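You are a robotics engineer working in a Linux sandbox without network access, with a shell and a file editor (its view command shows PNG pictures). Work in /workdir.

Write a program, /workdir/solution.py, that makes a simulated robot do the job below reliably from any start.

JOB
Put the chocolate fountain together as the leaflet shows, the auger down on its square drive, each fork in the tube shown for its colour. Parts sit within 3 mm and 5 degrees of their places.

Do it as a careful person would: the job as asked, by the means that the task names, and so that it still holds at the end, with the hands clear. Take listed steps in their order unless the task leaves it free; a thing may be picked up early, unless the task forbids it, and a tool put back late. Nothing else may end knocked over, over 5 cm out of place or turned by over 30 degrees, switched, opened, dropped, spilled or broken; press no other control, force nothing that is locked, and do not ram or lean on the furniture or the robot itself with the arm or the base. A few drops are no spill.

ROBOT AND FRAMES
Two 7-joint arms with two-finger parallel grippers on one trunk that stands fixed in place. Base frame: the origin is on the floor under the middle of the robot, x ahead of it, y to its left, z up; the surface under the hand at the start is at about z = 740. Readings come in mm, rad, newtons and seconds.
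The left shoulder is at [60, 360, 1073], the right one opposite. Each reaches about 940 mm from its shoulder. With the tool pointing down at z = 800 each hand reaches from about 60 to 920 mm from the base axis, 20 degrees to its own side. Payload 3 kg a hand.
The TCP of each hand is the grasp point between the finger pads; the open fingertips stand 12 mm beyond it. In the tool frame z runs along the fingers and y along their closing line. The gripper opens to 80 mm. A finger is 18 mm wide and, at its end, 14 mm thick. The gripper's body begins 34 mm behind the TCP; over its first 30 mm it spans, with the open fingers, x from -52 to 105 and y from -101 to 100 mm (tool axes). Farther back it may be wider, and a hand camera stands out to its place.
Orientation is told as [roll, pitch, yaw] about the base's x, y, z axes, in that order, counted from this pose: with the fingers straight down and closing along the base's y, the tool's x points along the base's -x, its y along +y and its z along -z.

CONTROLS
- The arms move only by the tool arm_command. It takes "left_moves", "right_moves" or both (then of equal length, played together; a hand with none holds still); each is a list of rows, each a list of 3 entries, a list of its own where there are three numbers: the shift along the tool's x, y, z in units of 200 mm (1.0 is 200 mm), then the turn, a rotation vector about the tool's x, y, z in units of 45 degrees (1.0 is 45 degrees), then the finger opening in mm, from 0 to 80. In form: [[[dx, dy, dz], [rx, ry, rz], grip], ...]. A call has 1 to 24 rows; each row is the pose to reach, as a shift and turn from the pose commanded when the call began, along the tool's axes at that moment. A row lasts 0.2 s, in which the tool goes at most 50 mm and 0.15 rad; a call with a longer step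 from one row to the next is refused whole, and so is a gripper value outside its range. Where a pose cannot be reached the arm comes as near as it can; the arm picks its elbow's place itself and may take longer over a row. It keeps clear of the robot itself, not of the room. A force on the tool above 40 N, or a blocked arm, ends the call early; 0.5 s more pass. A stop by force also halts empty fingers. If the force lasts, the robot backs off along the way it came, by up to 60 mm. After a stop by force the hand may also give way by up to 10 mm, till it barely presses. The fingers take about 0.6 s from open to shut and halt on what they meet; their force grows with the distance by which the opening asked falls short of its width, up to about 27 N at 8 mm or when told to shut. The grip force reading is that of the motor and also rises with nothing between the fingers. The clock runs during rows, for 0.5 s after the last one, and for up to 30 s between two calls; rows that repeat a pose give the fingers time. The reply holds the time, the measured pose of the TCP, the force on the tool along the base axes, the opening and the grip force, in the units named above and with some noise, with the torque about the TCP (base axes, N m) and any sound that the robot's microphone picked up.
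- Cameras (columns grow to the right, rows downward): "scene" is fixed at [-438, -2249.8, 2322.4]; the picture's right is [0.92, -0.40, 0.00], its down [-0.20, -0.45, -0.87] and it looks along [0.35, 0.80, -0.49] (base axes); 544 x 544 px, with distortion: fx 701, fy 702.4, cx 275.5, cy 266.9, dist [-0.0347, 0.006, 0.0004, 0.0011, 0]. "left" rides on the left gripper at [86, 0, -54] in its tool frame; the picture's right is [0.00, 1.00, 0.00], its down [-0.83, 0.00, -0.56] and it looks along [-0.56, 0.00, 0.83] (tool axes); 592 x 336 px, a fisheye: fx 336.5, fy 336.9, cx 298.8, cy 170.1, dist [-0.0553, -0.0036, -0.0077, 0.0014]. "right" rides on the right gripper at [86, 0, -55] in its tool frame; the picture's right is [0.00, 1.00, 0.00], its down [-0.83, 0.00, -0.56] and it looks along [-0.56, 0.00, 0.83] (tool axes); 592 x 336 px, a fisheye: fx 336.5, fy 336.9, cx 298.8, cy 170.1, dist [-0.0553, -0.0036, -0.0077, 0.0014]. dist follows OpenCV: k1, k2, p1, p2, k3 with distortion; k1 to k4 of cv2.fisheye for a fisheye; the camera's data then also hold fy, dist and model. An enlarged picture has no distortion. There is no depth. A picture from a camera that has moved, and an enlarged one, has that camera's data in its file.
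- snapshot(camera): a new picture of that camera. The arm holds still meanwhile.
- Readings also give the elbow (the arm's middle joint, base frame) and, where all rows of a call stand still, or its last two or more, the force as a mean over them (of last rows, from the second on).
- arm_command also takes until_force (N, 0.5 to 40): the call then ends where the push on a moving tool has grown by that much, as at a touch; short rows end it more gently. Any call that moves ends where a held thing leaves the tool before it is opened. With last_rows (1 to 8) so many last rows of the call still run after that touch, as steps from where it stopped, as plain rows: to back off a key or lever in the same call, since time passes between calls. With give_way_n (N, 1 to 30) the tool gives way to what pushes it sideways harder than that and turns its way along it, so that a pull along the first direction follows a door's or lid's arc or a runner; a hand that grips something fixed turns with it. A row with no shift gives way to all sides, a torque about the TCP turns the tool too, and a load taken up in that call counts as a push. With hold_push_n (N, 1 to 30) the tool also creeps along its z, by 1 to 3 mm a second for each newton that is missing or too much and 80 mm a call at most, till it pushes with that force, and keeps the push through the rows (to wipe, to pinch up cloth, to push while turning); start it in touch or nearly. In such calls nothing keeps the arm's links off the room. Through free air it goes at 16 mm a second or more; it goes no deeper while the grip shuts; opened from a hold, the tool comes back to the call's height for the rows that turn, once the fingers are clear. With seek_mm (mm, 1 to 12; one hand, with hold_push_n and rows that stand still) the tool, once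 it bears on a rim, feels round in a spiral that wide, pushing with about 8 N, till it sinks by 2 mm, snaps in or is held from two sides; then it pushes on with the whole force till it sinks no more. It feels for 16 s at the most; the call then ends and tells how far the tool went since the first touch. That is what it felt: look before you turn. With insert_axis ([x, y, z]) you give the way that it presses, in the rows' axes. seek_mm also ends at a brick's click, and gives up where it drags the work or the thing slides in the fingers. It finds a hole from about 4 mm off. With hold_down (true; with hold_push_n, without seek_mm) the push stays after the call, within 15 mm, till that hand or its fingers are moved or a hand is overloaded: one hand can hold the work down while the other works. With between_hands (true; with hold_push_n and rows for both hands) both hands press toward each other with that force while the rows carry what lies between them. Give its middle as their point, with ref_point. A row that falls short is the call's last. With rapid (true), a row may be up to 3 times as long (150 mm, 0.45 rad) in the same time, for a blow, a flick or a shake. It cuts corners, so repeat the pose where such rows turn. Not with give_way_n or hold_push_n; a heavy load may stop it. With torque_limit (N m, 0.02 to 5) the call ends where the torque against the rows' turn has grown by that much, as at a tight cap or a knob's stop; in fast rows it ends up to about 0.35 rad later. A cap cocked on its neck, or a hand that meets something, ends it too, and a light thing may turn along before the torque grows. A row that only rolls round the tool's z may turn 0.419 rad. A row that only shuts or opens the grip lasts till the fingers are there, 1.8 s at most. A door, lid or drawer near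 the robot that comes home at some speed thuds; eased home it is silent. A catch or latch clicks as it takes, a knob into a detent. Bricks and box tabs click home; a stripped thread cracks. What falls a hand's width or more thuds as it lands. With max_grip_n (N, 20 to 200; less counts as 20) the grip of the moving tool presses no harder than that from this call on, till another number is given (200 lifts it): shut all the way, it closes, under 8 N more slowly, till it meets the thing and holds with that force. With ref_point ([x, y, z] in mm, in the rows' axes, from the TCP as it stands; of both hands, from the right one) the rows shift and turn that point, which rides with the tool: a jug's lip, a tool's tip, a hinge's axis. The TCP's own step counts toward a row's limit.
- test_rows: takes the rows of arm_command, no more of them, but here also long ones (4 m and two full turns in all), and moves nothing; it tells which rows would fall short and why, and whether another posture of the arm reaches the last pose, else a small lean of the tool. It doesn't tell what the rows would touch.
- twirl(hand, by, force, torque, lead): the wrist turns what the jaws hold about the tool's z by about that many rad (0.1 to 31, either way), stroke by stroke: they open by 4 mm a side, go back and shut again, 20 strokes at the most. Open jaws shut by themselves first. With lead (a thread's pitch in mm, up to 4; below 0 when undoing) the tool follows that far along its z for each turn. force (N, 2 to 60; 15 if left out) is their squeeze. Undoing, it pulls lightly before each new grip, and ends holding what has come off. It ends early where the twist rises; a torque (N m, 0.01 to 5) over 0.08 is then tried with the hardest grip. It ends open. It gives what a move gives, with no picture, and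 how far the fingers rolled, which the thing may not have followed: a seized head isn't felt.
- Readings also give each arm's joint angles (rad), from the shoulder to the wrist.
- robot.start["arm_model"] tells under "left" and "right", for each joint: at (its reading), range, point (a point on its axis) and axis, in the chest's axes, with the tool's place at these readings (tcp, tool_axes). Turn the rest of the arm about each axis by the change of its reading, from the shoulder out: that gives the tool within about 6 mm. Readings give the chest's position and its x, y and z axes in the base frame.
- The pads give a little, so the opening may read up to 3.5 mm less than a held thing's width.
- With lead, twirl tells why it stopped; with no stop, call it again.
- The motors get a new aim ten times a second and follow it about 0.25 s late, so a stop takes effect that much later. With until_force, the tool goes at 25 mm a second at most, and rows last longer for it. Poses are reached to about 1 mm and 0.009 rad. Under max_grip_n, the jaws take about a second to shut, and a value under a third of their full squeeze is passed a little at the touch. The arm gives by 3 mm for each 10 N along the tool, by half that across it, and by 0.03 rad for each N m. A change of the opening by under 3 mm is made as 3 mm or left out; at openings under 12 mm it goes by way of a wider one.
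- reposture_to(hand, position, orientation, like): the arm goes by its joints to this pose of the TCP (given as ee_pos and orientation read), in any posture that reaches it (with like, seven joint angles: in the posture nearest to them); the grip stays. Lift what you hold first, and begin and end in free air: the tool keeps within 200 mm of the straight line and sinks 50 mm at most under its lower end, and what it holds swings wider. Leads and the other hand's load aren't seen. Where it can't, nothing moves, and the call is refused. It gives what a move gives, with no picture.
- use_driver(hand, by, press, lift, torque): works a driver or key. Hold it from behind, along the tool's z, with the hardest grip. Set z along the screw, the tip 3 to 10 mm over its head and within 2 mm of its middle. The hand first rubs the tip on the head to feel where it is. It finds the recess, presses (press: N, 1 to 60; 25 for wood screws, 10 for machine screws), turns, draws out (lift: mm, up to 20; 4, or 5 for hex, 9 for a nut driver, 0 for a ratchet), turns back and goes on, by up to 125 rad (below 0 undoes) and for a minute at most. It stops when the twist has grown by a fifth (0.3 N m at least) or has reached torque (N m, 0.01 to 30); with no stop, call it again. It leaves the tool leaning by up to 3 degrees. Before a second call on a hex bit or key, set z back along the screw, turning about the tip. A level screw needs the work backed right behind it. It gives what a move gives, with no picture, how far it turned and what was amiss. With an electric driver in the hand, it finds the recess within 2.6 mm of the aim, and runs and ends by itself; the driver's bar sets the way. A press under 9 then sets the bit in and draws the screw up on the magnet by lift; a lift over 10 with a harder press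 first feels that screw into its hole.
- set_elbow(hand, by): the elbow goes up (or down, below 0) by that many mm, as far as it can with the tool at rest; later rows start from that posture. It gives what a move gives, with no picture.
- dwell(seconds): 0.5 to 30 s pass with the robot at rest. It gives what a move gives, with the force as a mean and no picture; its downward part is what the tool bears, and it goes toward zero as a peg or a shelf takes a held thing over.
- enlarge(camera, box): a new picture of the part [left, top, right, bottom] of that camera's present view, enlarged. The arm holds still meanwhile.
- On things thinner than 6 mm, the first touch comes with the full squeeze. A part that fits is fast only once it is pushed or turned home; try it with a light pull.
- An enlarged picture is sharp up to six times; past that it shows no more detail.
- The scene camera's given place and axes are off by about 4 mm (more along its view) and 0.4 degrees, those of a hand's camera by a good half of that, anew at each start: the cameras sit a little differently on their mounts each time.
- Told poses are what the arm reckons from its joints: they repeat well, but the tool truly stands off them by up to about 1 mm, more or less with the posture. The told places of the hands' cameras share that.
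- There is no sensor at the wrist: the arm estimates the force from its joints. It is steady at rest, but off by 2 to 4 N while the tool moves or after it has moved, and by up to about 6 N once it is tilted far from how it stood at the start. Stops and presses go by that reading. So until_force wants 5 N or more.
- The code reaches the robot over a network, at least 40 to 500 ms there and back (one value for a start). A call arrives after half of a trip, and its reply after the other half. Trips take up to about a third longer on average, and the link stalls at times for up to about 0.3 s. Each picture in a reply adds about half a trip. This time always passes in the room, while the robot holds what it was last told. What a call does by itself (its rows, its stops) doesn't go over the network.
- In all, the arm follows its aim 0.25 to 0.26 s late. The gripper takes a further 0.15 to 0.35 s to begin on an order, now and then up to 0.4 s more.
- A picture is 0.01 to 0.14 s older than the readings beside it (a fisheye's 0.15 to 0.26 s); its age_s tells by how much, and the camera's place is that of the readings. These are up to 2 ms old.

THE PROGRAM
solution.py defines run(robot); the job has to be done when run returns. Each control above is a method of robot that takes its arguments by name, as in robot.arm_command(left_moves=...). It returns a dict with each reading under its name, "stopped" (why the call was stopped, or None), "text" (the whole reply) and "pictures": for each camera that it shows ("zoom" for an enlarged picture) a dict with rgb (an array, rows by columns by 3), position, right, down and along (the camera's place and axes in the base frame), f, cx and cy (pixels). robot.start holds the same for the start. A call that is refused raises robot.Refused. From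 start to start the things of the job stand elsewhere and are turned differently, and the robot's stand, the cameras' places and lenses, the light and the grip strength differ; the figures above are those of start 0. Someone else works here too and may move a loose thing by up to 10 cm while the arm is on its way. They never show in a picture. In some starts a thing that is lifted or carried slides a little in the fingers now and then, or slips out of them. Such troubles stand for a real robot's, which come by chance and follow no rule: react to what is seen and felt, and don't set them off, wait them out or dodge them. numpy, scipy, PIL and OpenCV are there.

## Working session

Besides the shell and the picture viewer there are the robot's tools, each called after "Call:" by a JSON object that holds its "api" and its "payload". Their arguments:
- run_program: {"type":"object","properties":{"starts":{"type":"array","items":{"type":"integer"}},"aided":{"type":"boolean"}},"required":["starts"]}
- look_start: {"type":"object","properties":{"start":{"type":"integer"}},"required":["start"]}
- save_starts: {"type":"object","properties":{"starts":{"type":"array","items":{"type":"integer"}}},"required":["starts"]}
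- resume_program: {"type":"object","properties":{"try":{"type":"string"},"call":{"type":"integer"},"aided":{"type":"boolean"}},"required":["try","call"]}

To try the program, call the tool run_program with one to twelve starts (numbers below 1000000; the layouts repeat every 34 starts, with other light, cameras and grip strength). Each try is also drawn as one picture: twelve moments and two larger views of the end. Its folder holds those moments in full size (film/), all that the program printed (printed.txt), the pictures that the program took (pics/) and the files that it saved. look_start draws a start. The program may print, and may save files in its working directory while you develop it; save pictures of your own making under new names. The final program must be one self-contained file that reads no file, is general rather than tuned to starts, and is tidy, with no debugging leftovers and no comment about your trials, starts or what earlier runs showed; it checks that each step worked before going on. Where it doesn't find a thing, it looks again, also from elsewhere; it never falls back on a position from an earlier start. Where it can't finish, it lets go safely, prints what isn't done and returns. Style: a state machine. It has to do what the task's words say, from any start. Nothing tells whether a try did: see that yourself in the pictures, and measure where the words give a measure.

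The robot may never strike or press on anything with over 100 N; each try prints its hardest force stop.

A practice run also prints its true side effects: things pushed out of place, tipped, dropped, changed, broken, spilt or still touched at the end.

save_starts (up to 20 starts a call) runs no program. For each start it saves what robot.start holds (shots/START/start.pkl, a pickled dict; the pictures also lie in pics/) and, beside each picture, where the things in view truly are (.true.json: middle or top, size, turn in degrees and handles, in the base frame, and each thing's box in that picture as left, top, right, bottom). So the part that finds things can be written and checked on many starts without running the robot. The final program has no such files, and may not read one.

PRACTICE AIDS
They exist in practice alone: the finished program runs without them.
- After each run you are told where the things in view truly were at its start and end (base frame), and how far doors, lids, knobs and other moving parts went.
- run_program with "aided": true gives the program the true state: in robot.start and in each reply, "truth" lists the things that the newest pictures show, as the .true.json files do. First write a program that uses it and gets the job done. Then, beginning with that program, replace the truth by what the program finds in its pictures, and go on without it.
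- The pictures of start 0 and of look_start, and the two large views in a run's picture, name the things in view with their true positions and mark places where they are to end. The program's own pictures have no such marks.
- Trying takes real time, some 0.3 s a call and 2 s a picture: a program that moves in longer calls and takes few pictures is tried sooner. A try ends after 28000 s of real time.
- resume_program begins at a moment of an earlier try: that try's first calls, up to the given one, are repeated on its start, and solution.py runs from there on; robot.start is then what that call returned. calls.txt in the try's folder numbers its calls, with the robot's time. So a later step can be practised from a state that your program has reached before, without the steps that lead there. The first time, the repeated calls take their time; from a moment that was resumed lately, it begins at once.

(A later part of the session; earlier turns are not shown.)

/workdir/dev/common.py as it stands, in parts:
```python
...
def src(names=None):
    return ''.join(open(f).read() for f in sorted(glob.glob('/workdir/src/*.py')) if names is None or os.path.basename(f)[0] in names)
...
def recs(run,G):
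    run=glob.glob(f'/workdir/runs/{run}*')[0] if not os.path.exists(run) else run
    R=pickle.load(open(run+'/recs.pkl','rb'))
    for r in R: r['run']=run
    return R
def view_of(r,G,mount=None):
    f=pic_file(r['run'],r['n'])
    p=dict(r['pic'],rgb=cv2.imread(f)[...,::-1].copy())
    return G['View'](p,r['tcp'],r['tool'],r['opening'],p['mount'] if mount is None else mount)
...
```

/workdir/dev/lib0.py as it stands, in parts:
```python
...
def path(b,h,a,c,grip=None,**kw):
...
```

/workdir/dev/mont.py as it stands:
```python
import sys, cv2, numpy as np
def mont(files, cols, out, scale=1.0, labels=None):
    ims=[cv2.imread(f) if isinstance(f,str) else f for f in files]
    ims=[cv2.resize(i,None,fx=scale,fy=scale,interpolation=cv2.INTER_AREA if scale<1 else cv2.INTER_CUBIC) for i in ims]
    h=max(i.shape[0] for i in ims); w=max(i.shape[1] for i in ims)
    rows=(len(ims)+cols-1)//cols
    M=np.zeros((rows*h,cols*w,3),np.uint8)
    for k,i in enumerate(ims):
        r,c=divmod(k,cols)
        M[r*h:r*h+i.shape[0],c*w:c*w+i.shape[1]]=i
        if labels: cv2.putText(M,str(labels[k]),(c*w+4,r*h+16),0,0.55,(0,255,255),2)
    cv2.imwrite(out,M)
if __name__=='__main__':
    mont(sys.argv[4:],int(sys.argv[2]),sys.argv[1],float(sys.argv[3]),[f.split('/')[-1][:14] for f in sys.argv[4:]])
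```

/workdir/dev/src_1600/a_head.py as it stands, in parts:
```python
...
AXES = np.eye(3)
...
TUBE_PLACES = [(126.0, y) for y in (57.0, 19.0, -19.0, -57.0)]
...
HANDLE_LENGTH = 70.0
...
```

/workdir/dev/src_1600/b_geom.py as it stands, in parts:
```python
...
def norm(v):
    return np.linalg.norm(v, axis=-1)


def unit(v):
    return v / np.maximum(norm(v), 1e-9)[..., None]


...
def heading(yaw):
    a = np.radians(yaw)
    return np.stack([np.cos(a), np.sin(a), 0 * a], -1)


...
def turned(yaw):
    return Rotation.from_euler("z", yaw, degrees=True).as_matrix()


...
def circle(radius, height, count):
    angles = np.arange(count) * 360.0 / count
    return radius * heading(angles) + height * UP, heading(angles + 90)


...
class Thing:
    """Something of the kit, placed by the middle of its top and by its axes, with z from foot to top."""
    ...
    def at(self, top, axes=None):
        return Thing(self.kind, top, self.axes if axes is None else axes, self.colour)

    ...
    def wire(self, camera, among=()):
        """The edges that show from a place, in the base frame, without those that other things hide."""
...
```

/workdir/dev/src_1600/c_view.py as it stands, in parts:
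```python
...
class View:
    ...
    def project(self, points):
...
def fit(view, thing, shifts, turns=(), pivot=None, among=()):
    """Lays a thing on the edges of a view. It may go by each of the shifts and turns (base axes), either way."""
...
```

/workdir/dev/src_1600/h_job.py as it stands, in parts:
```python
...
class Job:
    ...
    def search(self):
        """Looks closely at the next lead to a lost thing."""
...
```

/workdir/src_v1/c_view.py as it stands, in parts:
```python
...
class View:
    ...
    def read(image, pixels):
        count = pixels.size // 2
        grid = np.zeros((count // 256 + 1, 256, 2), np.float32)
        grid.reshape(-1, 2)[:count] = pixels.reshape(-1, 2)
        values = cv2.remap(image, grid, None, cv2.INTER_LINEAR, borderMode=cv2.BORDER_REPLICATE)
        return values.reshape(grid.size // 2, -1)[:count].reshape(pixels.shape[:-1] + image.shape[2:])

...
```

```bash
cd /workdir && for d in 035_start437 033_start305 033_start301 028_start6; do echo == $d; grep -E "mounts" runs/$d/log.txt | cut -c1-200; awk '/take plant/{p=1} p' runs/$d/log.txt | grep -E "take plant|\] plant|fork 0\.[89]|tube|down#|check_seated|hand_over" | cut -c1-160; done
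```

```text
== 035_start437
   mounts {'left': [-0.53, -1.05, -2.87, -0.02, 0.11, 0.05], 'right': [1.84, -1.66, -1.2, -0.07, 0.0, -0.04]} [492.4  24.5 840. ] 4.39544498052172 left 584.0 edge 250.0 far 1034.7999999999945
[427 t779] take plant red fork right 21 pick[ 620.5 -234.1  766.4  185.2    0. ] drop[ 623.   -23.6  900.4 -175.6  -10. ]
[441 t805] hand_over
[460 t842] plant
   fit#483 tube 0.90 d[-1.1  0.9  0. ] up[0. 0.] ERR[-0.6 -0.1  0. ] tilt0
   down#488 high 70.3 foot-off [0.1 0.1] yaw -176 F[1.7, 0.1, -0.4]
   fit#491 red fork 0.81 d[ 0.3 -0.1  0.1] up[0.6 0.7] 2nd 0.81 ERR[-3.8  0.4 -4.3] tilt0
   down#496 high 70.2 foot-off [-0.6  1. ] yaw -176 F[3.3, 1.3, -0.9]
   down#502 high 70.2 foot-off [2.3 0.3] yaw -176 F[2.5, -0.4, 0.0]
   down#508 high 70.0 foot-off [0.4 2. ] yaw -176 F[3.5, -0.7, -1.4]
   down#514 high -3.9 foot-off [-2.  -0.7] yaw -176 F[3.6, -0.3, -0.8]
   fit#516 red fork 0.87 d[ 0.7 -0.1 -0. ] up[-0.4  0.6] 2nd 0.76 ERR[-2.7  0.8 -3.9] tilt1
[516 t927] check_seated
   fit#520 red fork 0.87 d[2.7 1.  1. ] up[0. 0.] ERR[0.6 1.3 1. ] tilt0
[520 t933] take plant yellow fork right 21 pick[ 613.6 -162.1  766.4  185.4    0. ] drop[ 620.1   14.2  900.4 -175.6  -10. ]
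[539 t975] hand_over
[561 t1015] plant
   fit#578 yellow fork 0.85 d[-0.2  1.  -0.8] up[1.8 0.2] 2nd 0.85 ERR[-4.9  0.9 -4.5] tilt2
   fit#581 tube 0.89 d[-1.1  1.   0. ] up[0. 0.] ERR[-0.2  0.1  0. ] tilt0
   down#586 high -4.3 foot-off [-0.9  0.3] yaw -176 F[2.9, 0.2, -0.7]
[588 t1063] check_seated
   fit#592 yellow fork 0.89 d[3.1 0.4 0.3] up[0. 0.] ERR[0.1 0.7 0.3] tilt1
[592 t1069] take plant blue fork left 21 pick[ 617.1 -198.2  767.8 -174.7   10. ] drop[614.2  90.  900.4 184.4 -10. ]
   fit#597 blue fork 0.84 d[-2.4  0.7 -0. ] up-175.1 ERR[-2.4  0.1 -0.1] tilt90
[601 t1086] hand_over
[623 t1130] plant
   fit#641 blue fork 0.83 d[-1.  -1.  -0.1] up[-0.7 -0.2] 2nd 0.82 ERR[ 0.2 -0.2 -0.7] tilt0
   fit#644 tube 0.90 d[-0.4  0.4  0. ] up[0. 0.] ERR[ 1.3 -0.5  0. ] tilt0
   down#646 high -0.4 foot-off [ 0.2 -1.4] yaw 184 F[-0.3, 1.7, -0.7]
[646 t1176] check_seated
   fit#650 blue fork 0.87 d[ 1.6 -0.7  1.2] up[0. 0.] ERR[ 1.4 -0.3  1.2] tilt0
[650 t1181] take plant green fork right 21 pick[ 623.7 -270.3  766.2  185.4    0. ] drop[ 617.2   52.1  900.4 -175.6  -10. ]
[660 t1201] hand_over
[680 t1239] plant
   fit#699 green fork 0.80 d[-0.1  0.1  0.2] up[ 0.1 -0.1] 2nd 0.79 ERR[0.5 0.9 0.7] tilt0
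   fit#702 tube 0.89 d[-1.1  1.1  0. ] up[0. 0.] ERR[0.2 0.2 0. ] tilt0
   down#705 high 1.2 foot-off [ 0.2 -0.2] yaw -176 F[1.8, -0.1, -1.7]
[705 t1286] check_seated
   fit#709 green fork 0.83 d[ 1.5 -0.   2. ] up[0. 0.] ERR[1.6 0.3 2. ] tilt0
== 033_start305
   mounts {'left': [0.91, -2.23, -0.52, 0.36, -0.08, 0.04], 'right': [0.79, -0.51, -1.77, -0.14, -0.09, 0.01]} [486.3  27.9 840. ] 45.725713979481995 left 632.0 edge 250.0 far 1033.9999999999945
[536 t832] take plant blue fork right 24 pick[ 578.2 -188.   766.4  161.9    0. ] drop[ 533.9  158.3  899.  -134.3    0. ]
   fit#544 blue fork 0.80 d[-3.1  1.2 -0.1] up161.9 ERR[-3.   1.3 -0.1] tilt90
[551 t854] hand_over
   fit#562 blue fork 0.80 d[ 1.5 -3.9 -5. ] up[ 0.7 -0.9] 2nd 0.80 ERR[ 0.5 -2.4 -1.7] tilt0
[569 t882] plant
   fit#586 blue fork 0.81 d[ 0.4 -0.6 -0.5] up[ 0.  -0.3] 2nd 0.79 ERR[-1.  -1.1  0.4] tilt0
   fit#589 tube 0.85 d[-0.7 -0.9  0. ] up[0. 0.] ERR[ 0.4 -1.7  0. ] tilt0
   down#594 high 0.4 foot-off [-0.4  0.5] yaw -134 F[-1.3, 0.9, 0.4]
[594 t920] check_seated
   fit#598 blue fork 0.84 d[0.4 1.3 1.9] up[0. 0.] ERR[ 0.6 -0.3  1.9] tilt0
[598 t923] take plant red fork right 21 pick[ 567.  -222.2  766.4  161.7    0. ] drop[ 615.5   78.8  900.4 -134.3  -10. ]
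[615 t953] hand_over
[635 t983] plant
   fit#655 tube 0.89 d[-0.9 -1.3  0. ] up[0. 0.] ERR[-0.2 -2.5  0. ] tilt0
   down#660 high -4.8 foot-off [ 0.2 -0. ] yaw -134 F[-0.8, -0.2, 2.1]
   fit#662 red fork 0.87 d[1.  1.  0.5] up[-0.5 -0.6] 2nd 0.86 ERR[-2.5 -2.2 -4.2] tilt1
[662 t1021] check_seated
   fit#666 red fork 0.83 d[ 2.2  1.7 -0.5] up[0. 0.] ERR[-1.2 -1.8 -0.5] tilt1
[666 t1026] take plant green fork right 22 pick[ 555.6 -256.3  766.4  154.3    0. ] drop[ 561.1  131.8  899.  -134.3    0. ]
[680 t1052] hand_over
[699 t1081] plant
   fit#719 tube 0.83 d[-0.5 -1.   0. ] up[0. 0.] ERR[ 0.5 -2.   0. ] tilt0
   down#721 high -1.1 foot-off [ 0.8 -0.1] yaw -119 F[-0.5, -1.1, 2.7]
[721 t1116] check_seated
   fit#725 green fork 0.80 d[1.6 1.6 1.7] up[0. 0.] ERR[ 0.3 -0.6  1.8] tilt0
[725 t1120] take plant yellow fork right 21 pick[ 589.1 -153.8  766.4  161.9    0. ] drop[ 588.3  105.3  900.4 -134.3  -10. ]
[742 t1148] hand_over
[763 t1179] plant
   fit#779 yellow fork 0.82 d[-0.   0.  -0.6] up[0.3 1. ] 2nd 0.81 ERR[-3.5 -4.3 -4.7] tilt2
   fit#782 tube 0.83 d[-0.8 -1.3  0. ] up[0. 0.] ERR[ 0.  -2.4  0. ] tilt0
   down#787 high -4.5 foot-off [-0.8  0.3] yaw -134 F[-1.8, 0.3, 1.9]
   fit#789 yellow fork 0.85 d[1.2 0.3 0.5] up[-0.2 -0.5] 2nd 0.85 ERR[-2.2 -3.1 -4. ] tilt1
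[789 t1215] check_seated
   fit#793 yellow fork 0.88 d[2.2 2.6 0.4] up[0. 0.] ERR[-0.3 -1.4  0.4] tilt1
== 033_start301
   mounts {'left': [0.03, -1.28, 1.98, -0.12, -0.14, 0.07], 'right': [-0.28, 2.06, -2.07, 0.19, -0.12, 0.02]} [491.3  24.7 840. ] 4.2646345407143516 left 588.0 edge 246.0 far 1029.1999999999948
[500 t778] take plant red fork right 21 pick[ 619.1 -232.7  766.4  184.9    0. ] drop[ 622.6  -22.8  900.4 -175.7  -10. ]
[515 t800] hand_over
[533 t830] plant
   fit#553 red fork 0.80 d[-1.4 -0.4 -0.4] up[1.4 0.1] 2nd 0.79 ERR[-4.4 -0.4 -3. ] tilt2
   fit#556 tube 0.88 d[-1.6 -0.1  0. ] up[0. 0.] ERR[-1.4 -0.3  0. ] tilt0
   down#558 high -3.5 foot-off [-0.5  0.3] yaw -176 F[-1.0, -0.8, 1.2]
   fit#560 red fork 0.88 d[ 0.4  0.2 -0. ] up[-0.5  0.2] 2nd 0.88 ERR[-3.9 -0.  -3.5] tilt0
[560 t871] check_seated
   fit#564 red fork 0.85 d[2.9 0.5 0.6] up[0. 0.] ERR[-1.   0.5  0.6] tilt0
[564 t875] take plant yellow fork right 21 pick[ 612.5 -160.7  766.4  184.9    0. ] drop[ 619.8   15.1  900.4 -175.7  -10. ]
[583 t910] hand_over
   fit#594 yellow fork 0.80 d[ 1.  -2.1 -4.2] up[ 0.4 -0.6] 2nd 0.78 ERR[-0.4  0.1 -0.7] tilt0
[602 t940] plant
   fit#623 yellow fork 0.85 d[-1.2  0.4  0.8] up[-0.1  0.1] 2nd 0.84 ERR[-1.8 -0.1  0.4] tilt1
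   fit#626 tube 0.88 d[-1.8 -0.1  0. ] up[0. 0.] ERR[-1.2 -0.2  0. ] tilt0
   down#631 high 0.3 foot-off [0.6 0.1] yaw -176 F[0.7, -0.5, 0.4]
[631 t985] check_seated
   fit#635 yellow fork 0.90 d[ 2.4 -0.4  2.6] up[0. 0.] ERR[0.4 0.6 2.6] tilt0
[635 t989] take plant blue fork left 21 pick[ 615.9 -196.7  767.9 -175.    10. ] drop[614.1  90.9 900.4 184.3 -10. ]
   fit#640 blue fork 0.85 d[-2.5 -1.1 -0. ] up-175.3 ERR[-3.6 -0.2 -0. ] tilt90
[647 t1006] hand_over
[672 t1045] plant
   fit#690 blue fork 0.83 d[-0.7 -0.  -0.4] up[-0.6 -0.3] 2nd 0.78 ERR[-0.8  0.8 -0.6] tilt0
   fit#693 tube 0.90 d[-1.2  0.2 -0. ] up[0. 0.] ERR[ 0.3  0.1 -0. ] tilt0
   down#698 high -0.5 foot-off [ 0.8 -0.3] yaw 184 F[-0.5, 2.4, 2.4]
[698 t1085] check_seated
   fit#702 blue fork 0.88 d[ 1.9 -0.4  0.8] up[0. 0.] ERR[0.8 0.6 0.8] tilt0
[702 t1090] take plant green fork right 21 pick[ 622.3 -268.9  766.3  185.     0. ] drop[ 617.    53.   900.4 -175.7  -10. ]
[712 t1106] hand_over
[734 t1140] plant
   fit#752 green fork 0.83 d[-0.7  0.8  1.1] up[ 0.  -0.1] 2nd 0.83 ERR[-0.7  1.   0.3] tilt1
   fit#755 tube 0.87 d[-1.7 -0.3  0. ] up[0. 0.] ERR[-0.6 -0.4  0. ] tilt0
   down#760 high 0.5 foot-off [ 0.5 -0.2] yaw -176 F[-0.1, -0.5, -0.2]
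[760 t1180] check_seated
   fit#764 green fork 0.83 d[1.7 0.1 2.1] up[0. 0.] ERR[-0.1  0.8  2.1] tilt0
== 028_start6
   mounts {'left': [1.47, 0.15, -2.13, 0.01, 0.09, -0.01], 'right': [1.19, -1.77, -0.22, 0.26, -0.04, 0.01]} [569.8  26.5 840. ] -15.87069320010367 left 580.0 edge 282.0 far 1084.3999999999917
[435 t738] take plant green fork right 20 pick[ 638.2 -282.1  766.2  171.1    0. ] drop[ 697.2   10.4  900.4 -195.9  -10. ]
[446 t758] hand_over
[467 t793] plant
   fit#488 green fork 0.86 d[-0.8 -0.5  0.6] up[-0.  0.] 2nd 0.84 ERR[-0.4  0.3  0.2] tilt0
   fit#491 tube 0.88 d[-2.  -0.2  0. ] up[0. 0.] ERR[-2.4  1.8  0. ] tilt0
   down#496 high 0.7 foot-off [ 0.7 -0.4] yaw -196 F[-0.5, 1.8, 3.1]
[496 t842] check_seated
   fit#500 green fork 0.84 d[2.  0.6 2.5] up[0. 0.] ERR[0.2 0.8 2.5] tilt0
[500 t847] take plant red fork right 16 pick[ 643.9 -246.5  766.3  171.     0. ] drop[ 676.4  -62.7  900.4 -195.9  -10. ]
[520 t885] hand_over
[543 t922] plant
   fit#562 red fork 0.83 d[ 1.4  0.1 -1.5] up[3.1 1. ] 2nd 0.83 ERR[-3.6 -0.1 -2.9] tilt1
   fit#565 tube 0.74 d[-1.8  0.1 -0. ] up[0. 0.] ERR[-2.  2. -0.] tilt0
   down#570 high 70.5 foot-off [ 0.3 -0.2] yaw -196 F[-2.0, 2.3, 2.1]
   fit#573 red fork 0.82 d[ 0.8 -0.2  0.3] up[ 0.8 -0. ] 2nd 0.82 ERR[-4.3  1.9 -3.5] tilt1
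   down#578 high 70.6 foot-off [ 1.  -0.7] yaw -196 F[0.6, 0.8, 1.0]
   down#583 high 70.4 foot-off [1.1 0.4] yaw -196 F[0.0, 0.3, 1.0]
   down#589 high 70.5 foot-off [-0.6  2.6] yaw -196 F[-0.4, 0.9, 1.8]
   down#595 high 70.5 foot-off [-0.1 -0.4] yaw -196 F[0.1, -0.2, 2.2]
   down#598 high 70.6 foot-off [-0.5 -0.9] yaw -196 F[-1.8, 0.6, 0.2]
   down#604 high 70.5 foot-off [1.8 2.3] yaw -196 F[0.2, 1.1, 1.0]
   fit#607 red fork 0.82 d[ 0.6  0.3 -0.2] up[ 0.6 -0.2] 2nd 0.82 ERR[-3.7  1.7 -3.6] tilt1
   down#612 high 70.3 foot-off [0.1 2.1] yaw -196 F[-2.9, 1.2, 0.7]
   down#618 high -3.5 foot-off [-2.5  1.1] yaw -196 F[-2.7, 1.7, 2.8]
   fit#620 red fork 0.89 d[ 0.2 -0.8  0.6] up[-0.5 -0.1] 2nd 0.89 ERR[-2.   1.9 -2.9] tilt2
[620 t1023] check_seated
   fit#624 red fork 0.87 d[ 0.9 -0.2  1.6] up[0. 0.] ERR[-0.5  1.1  1.6] tilt0
[624 t1028] take plant blue fork left 13 pick[ 649.5 -211.   768.5 -188.9   17. ] drop[707.6  46.9 899.  164.1   0. ]
   fit#629 blue fork 0.86 d[-1.3  0.7  0.1] up171.0 ERR[-1.1  0.2 -0.1] tilt90
[636 t1046] hand_over
[663 t1095] plant
   fit#678 blue fork 0.86 d[-0.8  1.  -4.1] up[-0.3  0.2] 2nd 0.86 ERR[0.4 0.2 0.1] tilt0
   fit#681 tube 0.88 d[-0.3 -0.6 -0. ] up[0. 0.] ERR[-0.7  1.5 -0. ] tilt0
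   down#686 high 0.8 foot-off [1.2 0.1] yaw 164 F[0.6, -0.1, -0.8]
[686 t1134] check_seated
   fit#690 blue fork 0.86 d[ 1.1 -0.4  1.2] up[0. 0.] ERR[ 1.5 -0.   1.2] tilt0
[690 t1138] take plant yellow fork right 17 pick[ 662.5 -176.4  766.4  141.2    0. ] drop[ 686.8  -26.2  900.4 -195.9  -10. ]
[702 t1156] hand_over
[724 t1194] plant
   fit#743 yellow fork 0.84 d[-0.8  0.  -2.1] up[ 1.8 -0.2] 2nd 0.84 ERR[-4.7  1.9 -4.6] tilt2
   fit#746 tube 0.83 d[-1.9 -0.1  0. ] up[0. 0.] ERR[-2.2  1.9  0. ] tilt0
   down#748 high -4.8 foot-off [0.5 0.5] yaw -196 F[-0.7, 1.1, 1.3]
   fit#750 yellow fork 0.86 d[ 0.5 -0.5 -0.2] up[-0.6  0.2] 2nd 0.81 ERR[-3.5  1.8 -5. ] tilt0
[750 t1238] check_seated
   fit#754 yellow fork 0.89 d[ 2.8 -0.2  0.6] up[0. 0.] ERR[-1.3  1.6  0.6] tilt0
```

```bash
cd /workdir && cat dev/common.py; sed -n 1,97p src/c_view.py; sed -n 160,232p src/b_geom.py
```

```text
import sys,pickle,glob,time,os; sys.path.insert(0,'/workdir/dev')
from mont import mont
import numpy as np,cv2
def src(names=None):
    return ''.join(open(f).read() for f in sorted(glob.glob('/workdir/src/*.py')) if names is None or os.path.basename(f)[0] in names)
NAMES={'fountain base':'base','fountain basin':'basin','riser tube':'riser','large tier':'large','medium tier':'medium','small tier':'small','fountain crown':'crown','auger':'auger','narrow pot':'pot','dipping fork':'fork','fork rest':'rest','leaflet':'leaflet'}
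def truth(T):
    out={}
    for t in T:
        k=NAMES.get(t['name'])
        if k is None: continue
        c=np.array(t['centre'],float)
        if k=='base': c[:2]-=32*np.array([np.cos(np.radians(t['yaw'])),np.sin(np.radians(t['yaw']))])
        out.setdefault(k,[]).append(np.r_[c,t['yaw']])
    return out
def overlay(view,wire,origin,axes,flip=True,im=None,col=(0,0,255)):
    im=np.ascontiguousarray(view.rgb[...,::-1]).copy() if im is None else im
    for p in view.project(origin+wire[0]@axes.T):
        if np.abs(p).max()<5000: cv2.circle(im,(int(p[0]*8),int(p[1]*8)),9,col,-1,cv2.LINE_AA,3)
    return np.ascontiguousarray(im[::-1,::-1]) if flip else im
def load_view(View,f,opening=80):
    r=pickle.load(open(f,'rb')); c=list(r['pictures'].values())[0]
    A=np.array([c[k] for k in('right','down','along')]).T
    M=np.array([[0,1,0],[-0.827,0,-0.5623],[-0.5623,0,0.827]]).T
    R=A@M.T; tcp=np.array(c['position'])-R@[86,0,-54.5]
    return View(c,tcp,R,opening,np.zeros(6))
def recs(run,G):
    run=glob.glob(f'/workdir/runs/{run}*')[0] if not os.path.exists(run) else run
    R=pickle.load(open(run+'/recs.pkl','rb'))
    for r in R: r['run']=run
    return R
def view_of(r,G,mount=None):
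    f=pic_file(r['run'],r['n'])
    p=dict(r['pic'],rgb=cv2.imread(f)[...,::-1].copy())
    return G['View'](p,r['tcp'],r['tool'],r['opening'],p['mount'] if mount is None else mount)
def draw(v,th,col=(0,0,255),im=None):
    im=np.ascontiguousarray(v.rgb[...,::-1]).copy() if im is None else im
    for p in v.project(th.wire(v.place)[0]):
        if np.abs(p).max()<5000: cv2.circle(im,(int(p[0]*8),int(p[1]*8)),8,col,-1,cv2.LINE_AA,3)
    return im
_PM={}
def pic_file(run,n):
    if run not in _PM:
        ns=[int(l.split()[0]) for l in open(run+'/calls.txt') if 'enlarge' in l or 'snapshot' in l]
        fs=sorted((f for f in glob.glob(run+'/pics/*.png') if not os.path.basename(f).startswith('000')),key=lambda f:int(os.path.basename(f).split('_')[0]))
        _PM[run]=dict(zip(ns,fs))
    return _PM[run][n]


# ------------------------------------------------------------------------------------ pictures

class View:
    """A picture of a hand's camera. mount: the camera's shift and turn from where it is told to be."""

    def __init__(self, picture, tcp, axes, opening, mount):
        self.picture, self.tcp, self.tool = picture, tcp, axes
        self.rgb = np.asarray(picture["rgb"])
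        self.focal = np.array([picture["f"], picture.get("fy", picture["f"])])
        self.centre = np.array([picture["cx"], picture["cy"]])
        self.remount(mount)
        self.log = np.log(cv2.GaussianBlur(self.rgb.astype(np.float32), (0, 0), 0.7) + 8)
        self.open, self.blurred = self._beside_fingers(opening), {}

    def remount(self, mount):
        told = np.array([self.picture[k] for k in ("right", "down", "along")], float).T
        self.place = np.asarray(self.picture["position"], float) + told @ mount[:3]
        self.axes = told @ Rotation.from_rotvec(np.radians(mount[3:])).as_matrix()

    def project(self, points):
        p = (points - self.place) @ self.axes
        if self.picture.get("model") != "fisheye":
            return p[..., :2] / np.maximum(p[..., 2:], 1.0) * self.focal + self.centre
        off = norm(p[..., :2])[..., None] + 1e-9
        angle = np.minimum(np.arctan2(off, p[..., 2:]), 1.3)
        k, a = self.picture["dist"], angle * angle
        return angle * (1 + a * (k[0] + a * (k[1] + a * (k[2] + a * k[3])))) * p[..., :2] / off * self.focal + self.centre

    def scale(self, point):
        """Pixels per mm at a point."""
        return self.focal[0] / norm(point - self.place)

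    def sees(self, pixels):
        return sampled(self.open, pixels) > 0.99

    def edges(self, blur):
        """Edges as doubled directions; their length nears 1 as the contrast grows."""
        blur = max(round(blur * 2) / 2, 0.8)
        if blur not in self.blurred:
            t = doubled_edges(cv2.GaussianBlur(features(self.log), (0, 0), blur))
            contrast = np.sqrt(norm(t)) * 2.5 * np.hypot(blur, 1.2)
            self.blurred[blur] = (unit(t) * (self.open * contrast / (contrast + 0.15))[..., None]).astype(np.float32)
        return self.blurred[blur]

    def covered_by(self, things):
        """The pixels that these things take up."""
        mask = np.zeros_like(self.open)
        for thing in things:
            for radius, low, high, *aside in thing.shape.body:
                rims = np.concatenate([circle(radius + 4, z, 20)[0] for z in (low - 2, high + 2)]) + np.r_[aside or (0, 0), 0]
                self._fill(mask, thing.foot + rims @ thing.axes.T, 1.0)
        return mask

    def _fill(self, mask, points, value):
        cv2.fillConvexPoly(mask, cv2.convexHull(np.clip(self.project(points), -2e4, 2e4).astype(np.int32)), value)

    def _beside_fingers(self, opening):
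        mask = np.zeros(self.rgb.shape[:2], np.float32)
        mask[2:-2, 2:-2] = 1
        sections = ((13, -1, 15), (-11, -1, 16), (-24, 7, 27), (-40, 7, 27))
        for side in (-1, 1):
            for pair in zip(sections, sections[1:]):
                corners = np.array([[x, side * (opening / 2 + y), z] for z, *ys in pair for y in ys for x in (-11, 11)])
                self._fill(mask, self.tcp + corners @ self.tool.T, 0.0)
        return mask


def features(log):
    """Brightness, warmth (red over blue) and greenness of a picture in log colours."""
    mix = np.array([[0.35, 1.5, -0.75], [0.45, 0.0, 1.5], [0.2, -1.5, -0.75]], np.float32)
    return log @ mix


def hue(log):
    return features(log)[..., 1:] * np.float32([1, 2])


def tint(log, colour):
    """From -1 to 1: how much nearer a pixel is to this handle colour than to any other colour."""
    hues = hue(log)
    gaps = {name: norm(hues - np.float32(value)) for name, value in {**COLOURS, **NEUTRALS}.items()}
    own = gaps.pop(colour)
    other = np.min(list(gaps.values()), 0)
    return (other - own) / (other + own)


def doubled_edges(image):
    """For each pixel its squared gradient, as a vector at twice its angle."""
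    gx, gy = (cv2.Sobel(image, -1, *order) / 8 for order in ((1, 0), (0, 1)))
    return np.stack([dot(gx, gx) - dot(gy, gy), 2 * dot(gx, gy)], -1)


Fit = namedtuple("Fit", "thing score")


    turns = (sight[..., 2] + FLIGHT_THICKNESS / 2 - FLIGHT_TOP) / FLIGHT_PITCH
    within = (norm(sight[..., :2]) < FLIGHT_RADIUS - 0.3) & (turns < 0.05) & (turns > -FLIGHT_TURNS - 0.05)
    crossed = np.diff(np.floor(turns - np.unwrap(bearing(sight), period=360) / 360)) != 0
    shown = ~(crossed & within[:, 1:]).any(1) & (section_distance("auger", sight + KINDS["auger"].height * UP).min(1) > GRAZING)
    return points[shown], along[shown]


def tine_wires(eye):
    return [rod(np.array([0, 2.9 * way, -128.0]), np.array([0, 2.7 * way, -141.0]), 0.65, eye, 3) for way in (-1, 1)]


def handle_wires(eye):
    """The outline of a fork's handle, a rounded square bar."""
    rounding, middle = 3.5, -HANDLE_LENGTH / 2 * UP
    half = np.array([KINDS["fork"].width, KINDS["fork"].width, HANDLE_LENGTH]) / 2
    corners = (half - rounding) * np.array(list(itertools.product((-1, 1), repeat=3))) + middle
    seen = (corners - eye) @ frame_about(unit(middle - eye), np.array([0.3, 1.0, 0.2]))
    outline = corners[cv2.convexHull((seen[:, :2] / seen[:, 2:]).astype(np.float32), returnPoints=False)[:, 0]]
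    wires = []
    for a, b in zip(outline, np.roll(outline, 1, 0)):
        out = unit(np.cross(b - a, a - eye))
        out *= rounding * np.sign(dot(out, a - middle))
        wires.append(segment(a + out, b + out, 20 if norm(b - a) > 20 else 8))
    return wires


def name_of(kind, colour=None):
    return f"{colour} fork" if colour else f"{kind} tier" if kind in TIERS else kind


class Thing:
    """Something of the kit, placed by the middle of its top and by its axes, with z from foot to top."""

    def __init__(self, kind, top, axes=AXES, colour=None):
        self.kind, self.top, self.axes, self.colour = kind, np.asarray(top, float), axes, colour
        self.shape, self.up = KINDS[kind], axes[:, 2]
        self.foot = self.top - self.shape.height * self.up
        self.middle, self.tilt = (self.top + self.foot) / 2, np.degrees(np.arccos(np.clip(self.up[2], -1, 1)))
        self.lying, self.size = abs(self.up[2]) < 0.7, max([self.shape.height / 2, *(body[0] for body in self.shape.body)])
        self.inspected = False
        self.name = name_of(kind, colour)

    def at(self, top, axes=None):
        return Thing(self.kind, top, self.axes if axes is None else axes, self.colour)

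    def laid(self, middle, up, spin=0.0):
        """The thing with its middle at a place and its top toward up."""
        return self.at(middle + self.shape.height / 2 * up, leaning(up) @ turned(spin))

    def stood(self, place, up):
        """The thing on the table at a place, with its top toward up."""
        return self.laid(np.r_[place[:2], TABLE + self.drop(up)], up)

    def resting_tilts(self):
        standing = [0.0] * (self.kind != "fork") + [180.0] * (self.kind in HOLLOW)
        return standing + ([LYING_TILTS[self.kind]] if self.kind in LYING_TILTS else [])

    def resting_tilt(self):
        return min(self.resting_tilts(), key=lambda tilt: abs(tilt - self.tilt))

    def rests_on_table(self):
        return abs(self.tilt - self.resting_tilt()) < 6 and abs(self.middle[2] - self.drop(self.up) - TABLE) < 4.5

    def stands_on_table(self):
        return self.kind not in SLIM and self.tilt < 0.3 and abs(self.foot[2] - TABLE) < 1

    def into(self, origin, axes):
        return self.at((self.top - origin) @ axes, axes.T @ self.axes)

    def out_of(self, origin, axes):
        return self.at(origin + axes @ self.top, axes @ self.axes)

    def wire(self, camera, among=()):
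```

```bash
cd /workdir && cat > dev/t28.py <<'E'
import sys; sys.path.insert(0,'/workdir/dev')
from common import *
exec(src('abcde'),globals()); G=globals()
np.set_printoptions(suppress=True,precision=1,linewidth=200)
A=[];B=[]
for d in sorted(sum((glob.glob(f'runs/{r}_start*') for r in sys.argv[1:]),[])):
    try: R=recs(d,G)
    except Exception: continue
    for i,r in enumerate(R):
        if r['state']!='check_seated' or r['guess'][0]!='fork': continue
        target=Thing('fork',r['guess'][1],r['guess'][2],'red')
        for q,L,tag in ((r,A,'after'),(R[i-1],B,'held')):
            if q['guess'][0]!='fork' or abs(q['guess'][1][2]-target.top[2])>7: continue
            T=q['pic']['truth']; b=[t for t in T if t['name']=='fountain base']; F=[t for t in T if t['name']=='dipping fork' and norm(np.array(t['centre'])-target.middle)<8]
            if not b or not F: continue
            b=b[0]; ax=np.array(b['centre'])-33.05*heading(b['yaw'])+1.05*heading(b['yaw']+90); ax[2]=840
            base=Thing('base',ax,turned(b['yaw'])); tube=min((ax+turned(b['yaw'])@np.r_[p,-6] for p in TUBE_PLACES),key=lambda p:norm(p-target.middle))
            true=(np.array(F[0]['centre'])-tube)[:2]
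            held=Thing('fork',q['guess'][1],q['guess'][2],'red'); guess=held.at(np.r_[held.top[:2],target.top[2]])
            v=view_of(q,G); f=fit(v,guess,AXES*[6,6,0.2],3*AXES[:2],guess.top-HANDLE_LENGTH*guess.up,[base])
            off=(f.thing.top-HANDLE_LENGTH*f.thing.up-target.top)[:2]
            toward=unit((v.place-target.top)[:2]); M=np.array([toward,[-toward[1],toward[0]]])
            L.append(np.r_[M@true,M@off])
            if tag=='held' or norm(true)>2.2 or norm(off-true)>1.5: print(d,tag,q['n'],'true',M@true,'seen',M@off,'%.2f'%f.score,'tilt %.1f'%f.thing.tilt)
for L in (A,B):
    L=np.array(L); print(len(L),'true mean',L[:,:2].mean(0),'sd',L[:,:2].std(0),'err mean',(L[:,2:]-L[:,:2]).mean(0),'sd',(L[:,2:]-L[:,:2]).std(0))
E
time python dev/t28.py 033 035 028
```

```text
runs/028_start11 after 509 true [ 0.  -0.1] seen [1.2 1.3] 0.87 tilt 0.1
runs/028_start28 after 586 true [-1.7  1. ] seen [-0.3  0.3] 0.85 tilt 0.4
runs/028_start28 after 748 true [-1.3 -0.8] seen [ 0.1 -1.5] 0.86 tilt 0.4
runs/028_start6 held 620 true [-0.7 -0.8] seen [ 2.8 -0.1] 0.86 tilt 1.3
runs/028_start6 after 754 true [ 2.8 -0.4] seen [2.4 0.6] 0.89 tilt 0.4
runs/028_start6 held 750 true [ 2.8 -0.3] seen [2.3 0.1] 0.89 tilt 1.3
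runs/033_start301 after 564 true [ 2.5 -0.6] seen [2.6 0.1] 0.86 tilt 0.4
runs/033_start301 held 560 true [ 2.5 -0.6] seen [2. 0.] 0.87 tilt 2.1
runs/033_start304 after 836 true [ 0.5 -1.6] seen [0.6 0.3] 0.88 tilt 0.4
runs/033_start305 after 666 true [ 3.  -1.6] seen [ 3.  -0.2] 0.84 tilt 0.7
runs/033_start305 held 662 true [ 3.  -1.5] seen [3.2 0.1] 0.81 tilt 1.5
runs/033_start305 after 793 true [ 2.9 -0.6] seen [3.2 0.4] 0.88 tilt 0.3
runs/033_start305 held 789 true [ 2.9 -0.6] seen [3.1 0.2] 0.88 tilt 1.7
runs/033_start309 after 865 true [2.3 0. ] seen [1.2 0.2] 0.88 tilt 0.7
runs/035_start434 after 613 true [ 0.5 -1.9] seen [1.2 0.1] 0.83 tilt 0.2
runs/035_start436 after 807 true [-1.   1.2] seen [0.3 0.4] 0.87 tilt 0.2
runs/035_start437 held 516 true [ 1.5 -0.5] seen [2.1 0.6] 0.89 tilt 2.4
runs/035_start437 after 592 true [ 2.8 -0.5] seen [3.  0.2] 0.89 tilt 0.2
runs/035_start437 held 588 true [ 2.8 -0.4] seen [ 2.6 -0. ] 0.89 tilt 1.3
116 true mean [ 0.5 -0.2] sd [1.  0.7] err mean [0.2 0.1] sd [0.5 0.7]
7 true mean [ 2.1 -0.7] sd [1.2 0.4] err mean [0.5 0.8] sd [1.3 0.4]
real	0m25.452s
user	0m24.524s
sys	0m0.938s
```

```bash
cd /workdir && cat > dev/t29.py <<'E'
import sys; sys.path.insert(0,'/workdir/dev')
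from common import *
exec(src('abcde'),globals()); G=globals()
ims=[]
for d,n in (('runs/028_start6',620),('runs/028_start6',624),('runs/028_start6',750),('runs/033_start305',662),('runs/035_start437',516),('runs/035_start437',588)):
    R=recs(d,G); q=[r for r in R if r['n']==n][0]
    held=Thing('fork',q['guess'][1],q['guess'][2],'red'); guess=held.at(np.r_[held.top[:2],904])
    b=[t for t in q['pic']['truth'] if t['name']=='fountain base'][0]; ax=np.array(b['centre'])-33.05*heading(b['yaw'])+1.05*heading(b['yaw']+90); ax[2]=840
    base=Thing('base',ax,turned(b['yaw']))
    v=view_of(q,G); f=fit(v,guess,AXES*[6,6,0.2],3*AXES[:2],guess.top-HANDLE_LENGTH*guess.up,[base])
    im=np.ascontiguousarray(v.rgb[...,::-1]).copy()
    for p in v.project(f.thing.wire(v.place,[base])[0]): cv2.circle(im,(int(p[0]*8),int(p[1]*8)),8,(255,0,255),-1,cv2.LINE_AA,3)
    im=cv2.resize(im,(450,450)); cv2.putText(im,f'{d[5:]} {n}',(5,20),0,0.6,(0,255,255),2); ims.append(im)
cv2.imwrite('v/held.png',np.vstack([np.hstack(ims[:3]),np.hstack(ims[3:])]))
E
python dev/t29.py
```

```text
(no output)
```

View /workdir/v/held.png

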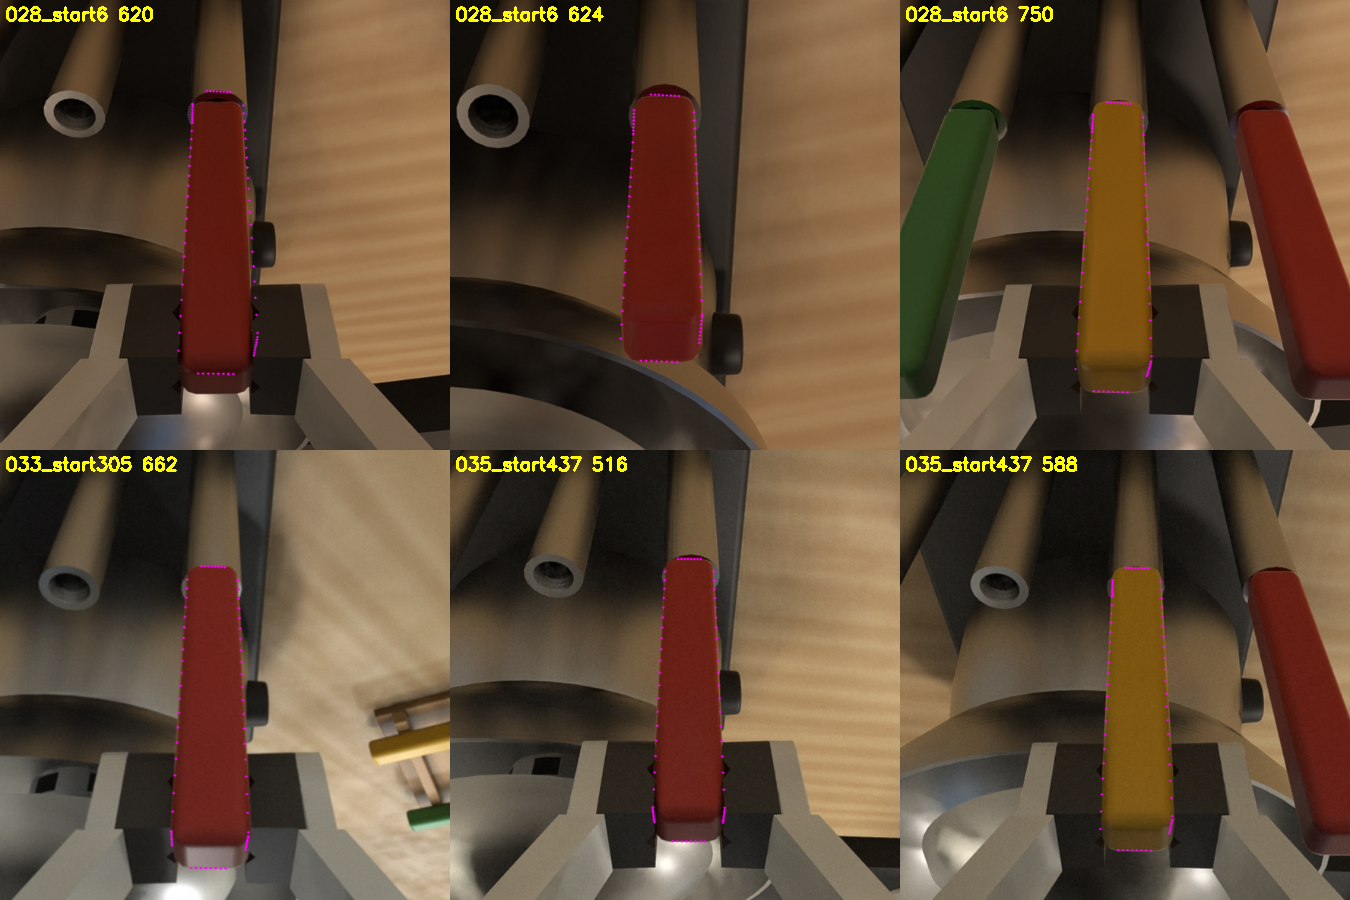

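```bash
cd /workdir && cat > dev/t30.py <<'E'
import sys,re; sys.path.insert(0,'/workdir/dev')
from common import *
exec(src('abcde'),globals()); G=globals()
np.set_printoptions(suppress=True,precision=2,linewidth=200)
A=[]
for d in sorted(sum((glob.glob(f'runs/{r}_start*') for r in sys.argv[1:]),[])):
    try: R=recs(d,G); log=open(d+'/log.txt').read().split('\n')
    except Exception: continue
    downs=[(int(m[1]),float(m[2]),np.array(m[3].split(),float),float(m[4])) for m in (re.search(r'down#(\d+) high (\S+) foot-off \[(.*?)\] yaw (\S+)',l) for l in log) if m]
    for i,r in enumerate(R):
        if r['state']!='check_seated' or r['guess'][0]!='fork': continue
        target=Thing('fork',r['guess'][1],r['guess'][2],'red')
        T=r['pic']['truth']; b=[t for t in T if t['name']=='fountain base']; F=[t for t in T if t['name']=='dipping fork' and norm(np.array(t['centre'])-target.middle)<8]
        if not b or not F: continue
        b=b[0]; ax=np.array(b['centre'])-33.05*heading(b['yaw'])+1.05*heading(b['yaw']+90); ax[2]=840
        tube=min((ax+turned(b['yaw'])@np.r_[p,-6] for p in TUBE_PLACES),key=lambda p:norm(p-target.middle))
        true=(np.array(F[0]['centre'])-tube)[:2]
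        n,high,off,yaw=[x for x in downs if x[0]<r['n']][-1]
        toward=-heading(yaw)[:2]; M=np.array([toward,[-toward[1],toward[0]]])
        pitch=np.degrees(np.arctan2(r['tool'][2,0],-r['tool'][2,2]))
        A.append(np.r_[M@true,M@off,high,pitch])
        if abs(high)>1.8 or norm(true)>2.2: print(d,n,'true',M@true,'foot-off',M@off,'high',high,'pitch %.0f'%pitch)
A=np.array(A); X=np.c_[np.ones(len(A)),A[:,2],A[:,4]]; c=np.linalg.lstsq(X,A[:,0],rcond=None)[0]; print(len(A),c,'sd before',A[:,0].std(),'after',(A[:,0]-X@c).std(), 'max',abs(A[:,0]-X@c).max())
k=abs(A[:,4])<1.8; c=np.linalg.lstsq(X[k],A[k,0],rcond=None)[0]; print(k.sum(),c,A[k,0].mean(),A[k,0].std(),(A[k,0]-X[k]@c).std(),'high',A[k,4].mean(),A[k,4].std(),'footoff',A[k,2:4].mean(0),A[k,2:4].std(0))
X=np.c_[np.ones(len(A)),A[:,3]]; c=np.linalg.lstsq(X,A[:,1],rcond=None)[0]; print('side',c,A[:,1].std(),(A[:,1]-X@c).std())
E
python dev/t30.py 026 027 028 030 033 035; awk '/\[520 t933\]/{p=1} p' runs/035_start437/log.txt | head -14 | cut -c1-170;  awk '/\[725 t1120\]/{p=1} p' runs/033_start305/log.txt | head -12 | cut -c1-170; awk '/\[690 t1138\]/{p=1} p' runs/028_start6/log.txt | head -12 | cut -c1-170
```

```text
runs/027_start15 631 true [ 2.13 -0.43] foot-off [-0.57 -0.19] high -4.7 pitch -9
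runs/027_start15 707 true [ 2.41 -0.48] foot-off [-1.23  0.23] high -4.8 pitch -9
runs/027_start15 872 true [ 0.14 -1.52] foot-off [-2.78 -0.17] high -4.2 pitch -9
runs/027_start18 583 true [-0.52 -0.86] foot-off [ 0.55 -1.5 ] high 2.1 pitch 0
runs/027_start25 563 true [-1.17  0.76] foot-off [ 1.27 -0.74] high 1.9 pitch 0
runs/028_start6 618 true [ 0.23 -0.55] foot-off [-2.71  0.37] high -3.5 pitch -7
runs/028_start6 748 true [ 2.81 -0.37] foot-off [0.34 0.62] high -4.8 pitch -8
runs/030_start0 1196 true [ 2.14 -1.31] foot-off [ 0.69 -0.37] high -0.9 pitch -1
runs/033_start301 558 true [ 2.5  -0.54] foot-off [-0.48  0.33] high -3.5 pitch -8
runs/033_start305 660 true [ 2.93 -1.59] foot-off [ 0.14 -0.14] high -4.8 pitch -8
runs/033_start305 787 true [ 2.91 -0.7 ] foot-off [-0.34  0.78] high -4.5 pitch -9
runs/033_start309 861 true [ 2.25 -0.02] foot-off [ 0.65 -0.26] high -0.5 pitch 0
runs/035_start432 555 true [0.99 0.76] foot-off [0.32 0.24] high 2.3 pitch -0
runs/035_start436 730 true [1.6 0.3] foot-off [-0.25 -0.37] high -1.9 pitch -1
runs/035_start437 514 true [ 1.5  -0.47] foot-off [-2.04 -0.56] high -3.9 pitch -8
runs/035_start437 586 true [ 2.82 -0.42] foot-off [-0.88  0.36] high -4.3 pitch -8
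212 [ 0.22  0.45 -0.53] sd before 0.8961670530062624 after 0.6432574003363793 max 1.8508167913092697
197 [ 0.2   0.42 -0.54] 0.26545391495842824 0.7919689538495259 0.6378342285418359 high -0.1522842639593909 0.6802935768225971 footoff [-0.05  0.04] [0.64 0.68]
side [-0.13  0.31] 0.7580621297862159 0.728857881777263
[520 t933] take plant yellow fork right 21 pick[ 613.6 -162.1  766.4  185.4    0. ] drop[ 620.1   14.2  900.4 -175.6  -10. ]
   fit#533 yellow fork 0.74 d[-7.4 -1.3 -0.1] up-174.7 ERR[-7.9 -1.4 -0.2] tilt90
[539 t975] hand_over
   fit#551 yellow fork 0.75 d[-0.4  0.9 -5.4] up[-0.7  0.8] 2nd 0.75 ERR[-0.4  1.5  2.4] tilt0
   fit#551 yellow fork 0.76 d[-0.5 -1.3  0.4] up[-0.3  0.7] 2nd 0.76 ERR[-0.1  1.4  2. ] tilt0
[561 t1015] plant
   fit#578 yellow fork 0.85 d[-0.2  1.  -0.8] up[1.8 0.2] 2nd 0.85 ERR[-4.9  0.9 -4.5] tilt2
   fit#581 tube 0.89 d[-1.1  1.   0. ] up[0. 0.] ERR[-0.2  0.1  0. ] tilt0
   down#586 high -4.3 foot-off [-0.9  0.3] yaw -176 F[2.9, 0.2, -0.7]
   fit#588 yellow fork 0.78 d[-0.5  1.1 -1. ] up[-0.4  1.1] 2nd 0.76 ERR[-3.6  0.1 -5.3] tilt1
[588 t1063] check_seated
   fit#592 yellow fork 0.89 d[3.1 0.4 0.3] up[0. 0.] ERR[0.1 0.7 0.3] tilt1
[592 t1069] take plant blue fork left 21 pick[ 617.1 -198.2  767.8 -174.7   10. ] drop[614.2  90.  900.4 184.4 -10. ]
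   fit#597 blue fork 0.84 d[-2.4  0.7 -0. ] up-175.1 ERR[-2.4  0.1 -0.1] tilt90
[725 t1120] take plant yellow fork right 21 pick[ 589.1 -153.8  766.4  161.9    0. ] drop[ 588.3  105.3  900.4 -134.3  -10. ]
   fit#735 yellow fork 0.77 d[-2.7  1.1 -0.1] up162.0 ERR[-3.6  1.5 -0.2] tilt90
[742 t1148] hand_over
   fit#753 yellow fork 0.76 d[ 1.4 -4.2 -3.9] up[ 0.6 -0.5] 2nd 0.74 ERR[ 0.4 -2.  -1.1] tilt0
   fit#753 yellow fork 0.75 d[-1.  -4.1  1.2] up[ 0.7 -0.8] 2nd 0.74 ERR[ 0.5 -2.2 -1.6] tilt0
[763 t1179] plant
   fit#779 yellow fork 0.82 d[-0.   0.  -0.6] up[0.3 1. ] 2nd 0.81 ERR[-3.5 -4.3 -4.7] tilt2
   fit#782 tube 0.83 d[-0.8 -1.3  0. ] up[0. 0.] ERR[ 0.  -2.4  0. ] tilt0
   down#787 high -4.5 foot-off [-0.8  0.3] yaw -134 F[-1.8, 0.3, 1.9]
   fit#789 yellow fork 0.85 d[1.2 0.3 0.5] up[-0.2 -0.5] 2nd 0.85 ERR[-2.2 -3.1 -4. ] tilt1
[789 t1215] check_seated
   fit#793 yellow fork 0.88 d[2.2 2.6 0.4] up[0. 0.] ERR[-0.3 -1.4  0.4] tilt1
[690 t1138] take plant yellow fork right 17 pick[ 662.5 -176.4  766.4  141.2    0. ] drop[ 686.8  -26.2  900.4 -195.9  -10. ]
   fit#695 yellow fork 0.76 d[ 0.2  0.  -0.1] up171.1 ERR[-0.5  0.5 -0.2] tilt90
[702 t1156] hand_over
   fit#714 yellow fork 0.74 d[ 2.1 -2.8 -0.8] up[ 0.7 -1.2] 2nd 0.74 ERR[ 1.  -0.8 -1.2] tilt0
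   fit#714 yellow fork 0.72 d[ 0.4 -2.3  1.1] up[ 0.8 -1.4] 2nd 0.72 ERR[ 1.  -1.1 -1.6] tilt0
[724 t1194] plant
   fit#743 yellow fork 0.84 d[-0.8  0.  -2.1] up[ 1.8 -0.2] 2nd 0.84 ERR[-4.7  1.9 -4.6] tilt2
   fit#746 tube 0.83 d[-1.9 -0.1  0. ] up[0. 0.] ERR[-2.2  1.9  0. ] tilt0
   down#748 high -4.8 foot-off [0.5 0.5] yaw -196 F[-0.7, 1.1, 1.3]
   fit#750 yellow fork 0.86 d[ 0.5 -0.5 -0.2] up[-0.6  0.2] 2nd 0.81 ERR[-3.5  1.8 -5. ] tilt0
[750 t1238] check_seated
   fit#754 yellow fork 0.89 d[ 2.8 -0.2  0.6] up[0. 0.] ERR[-1.3  1.6  0.6] tilt0
```

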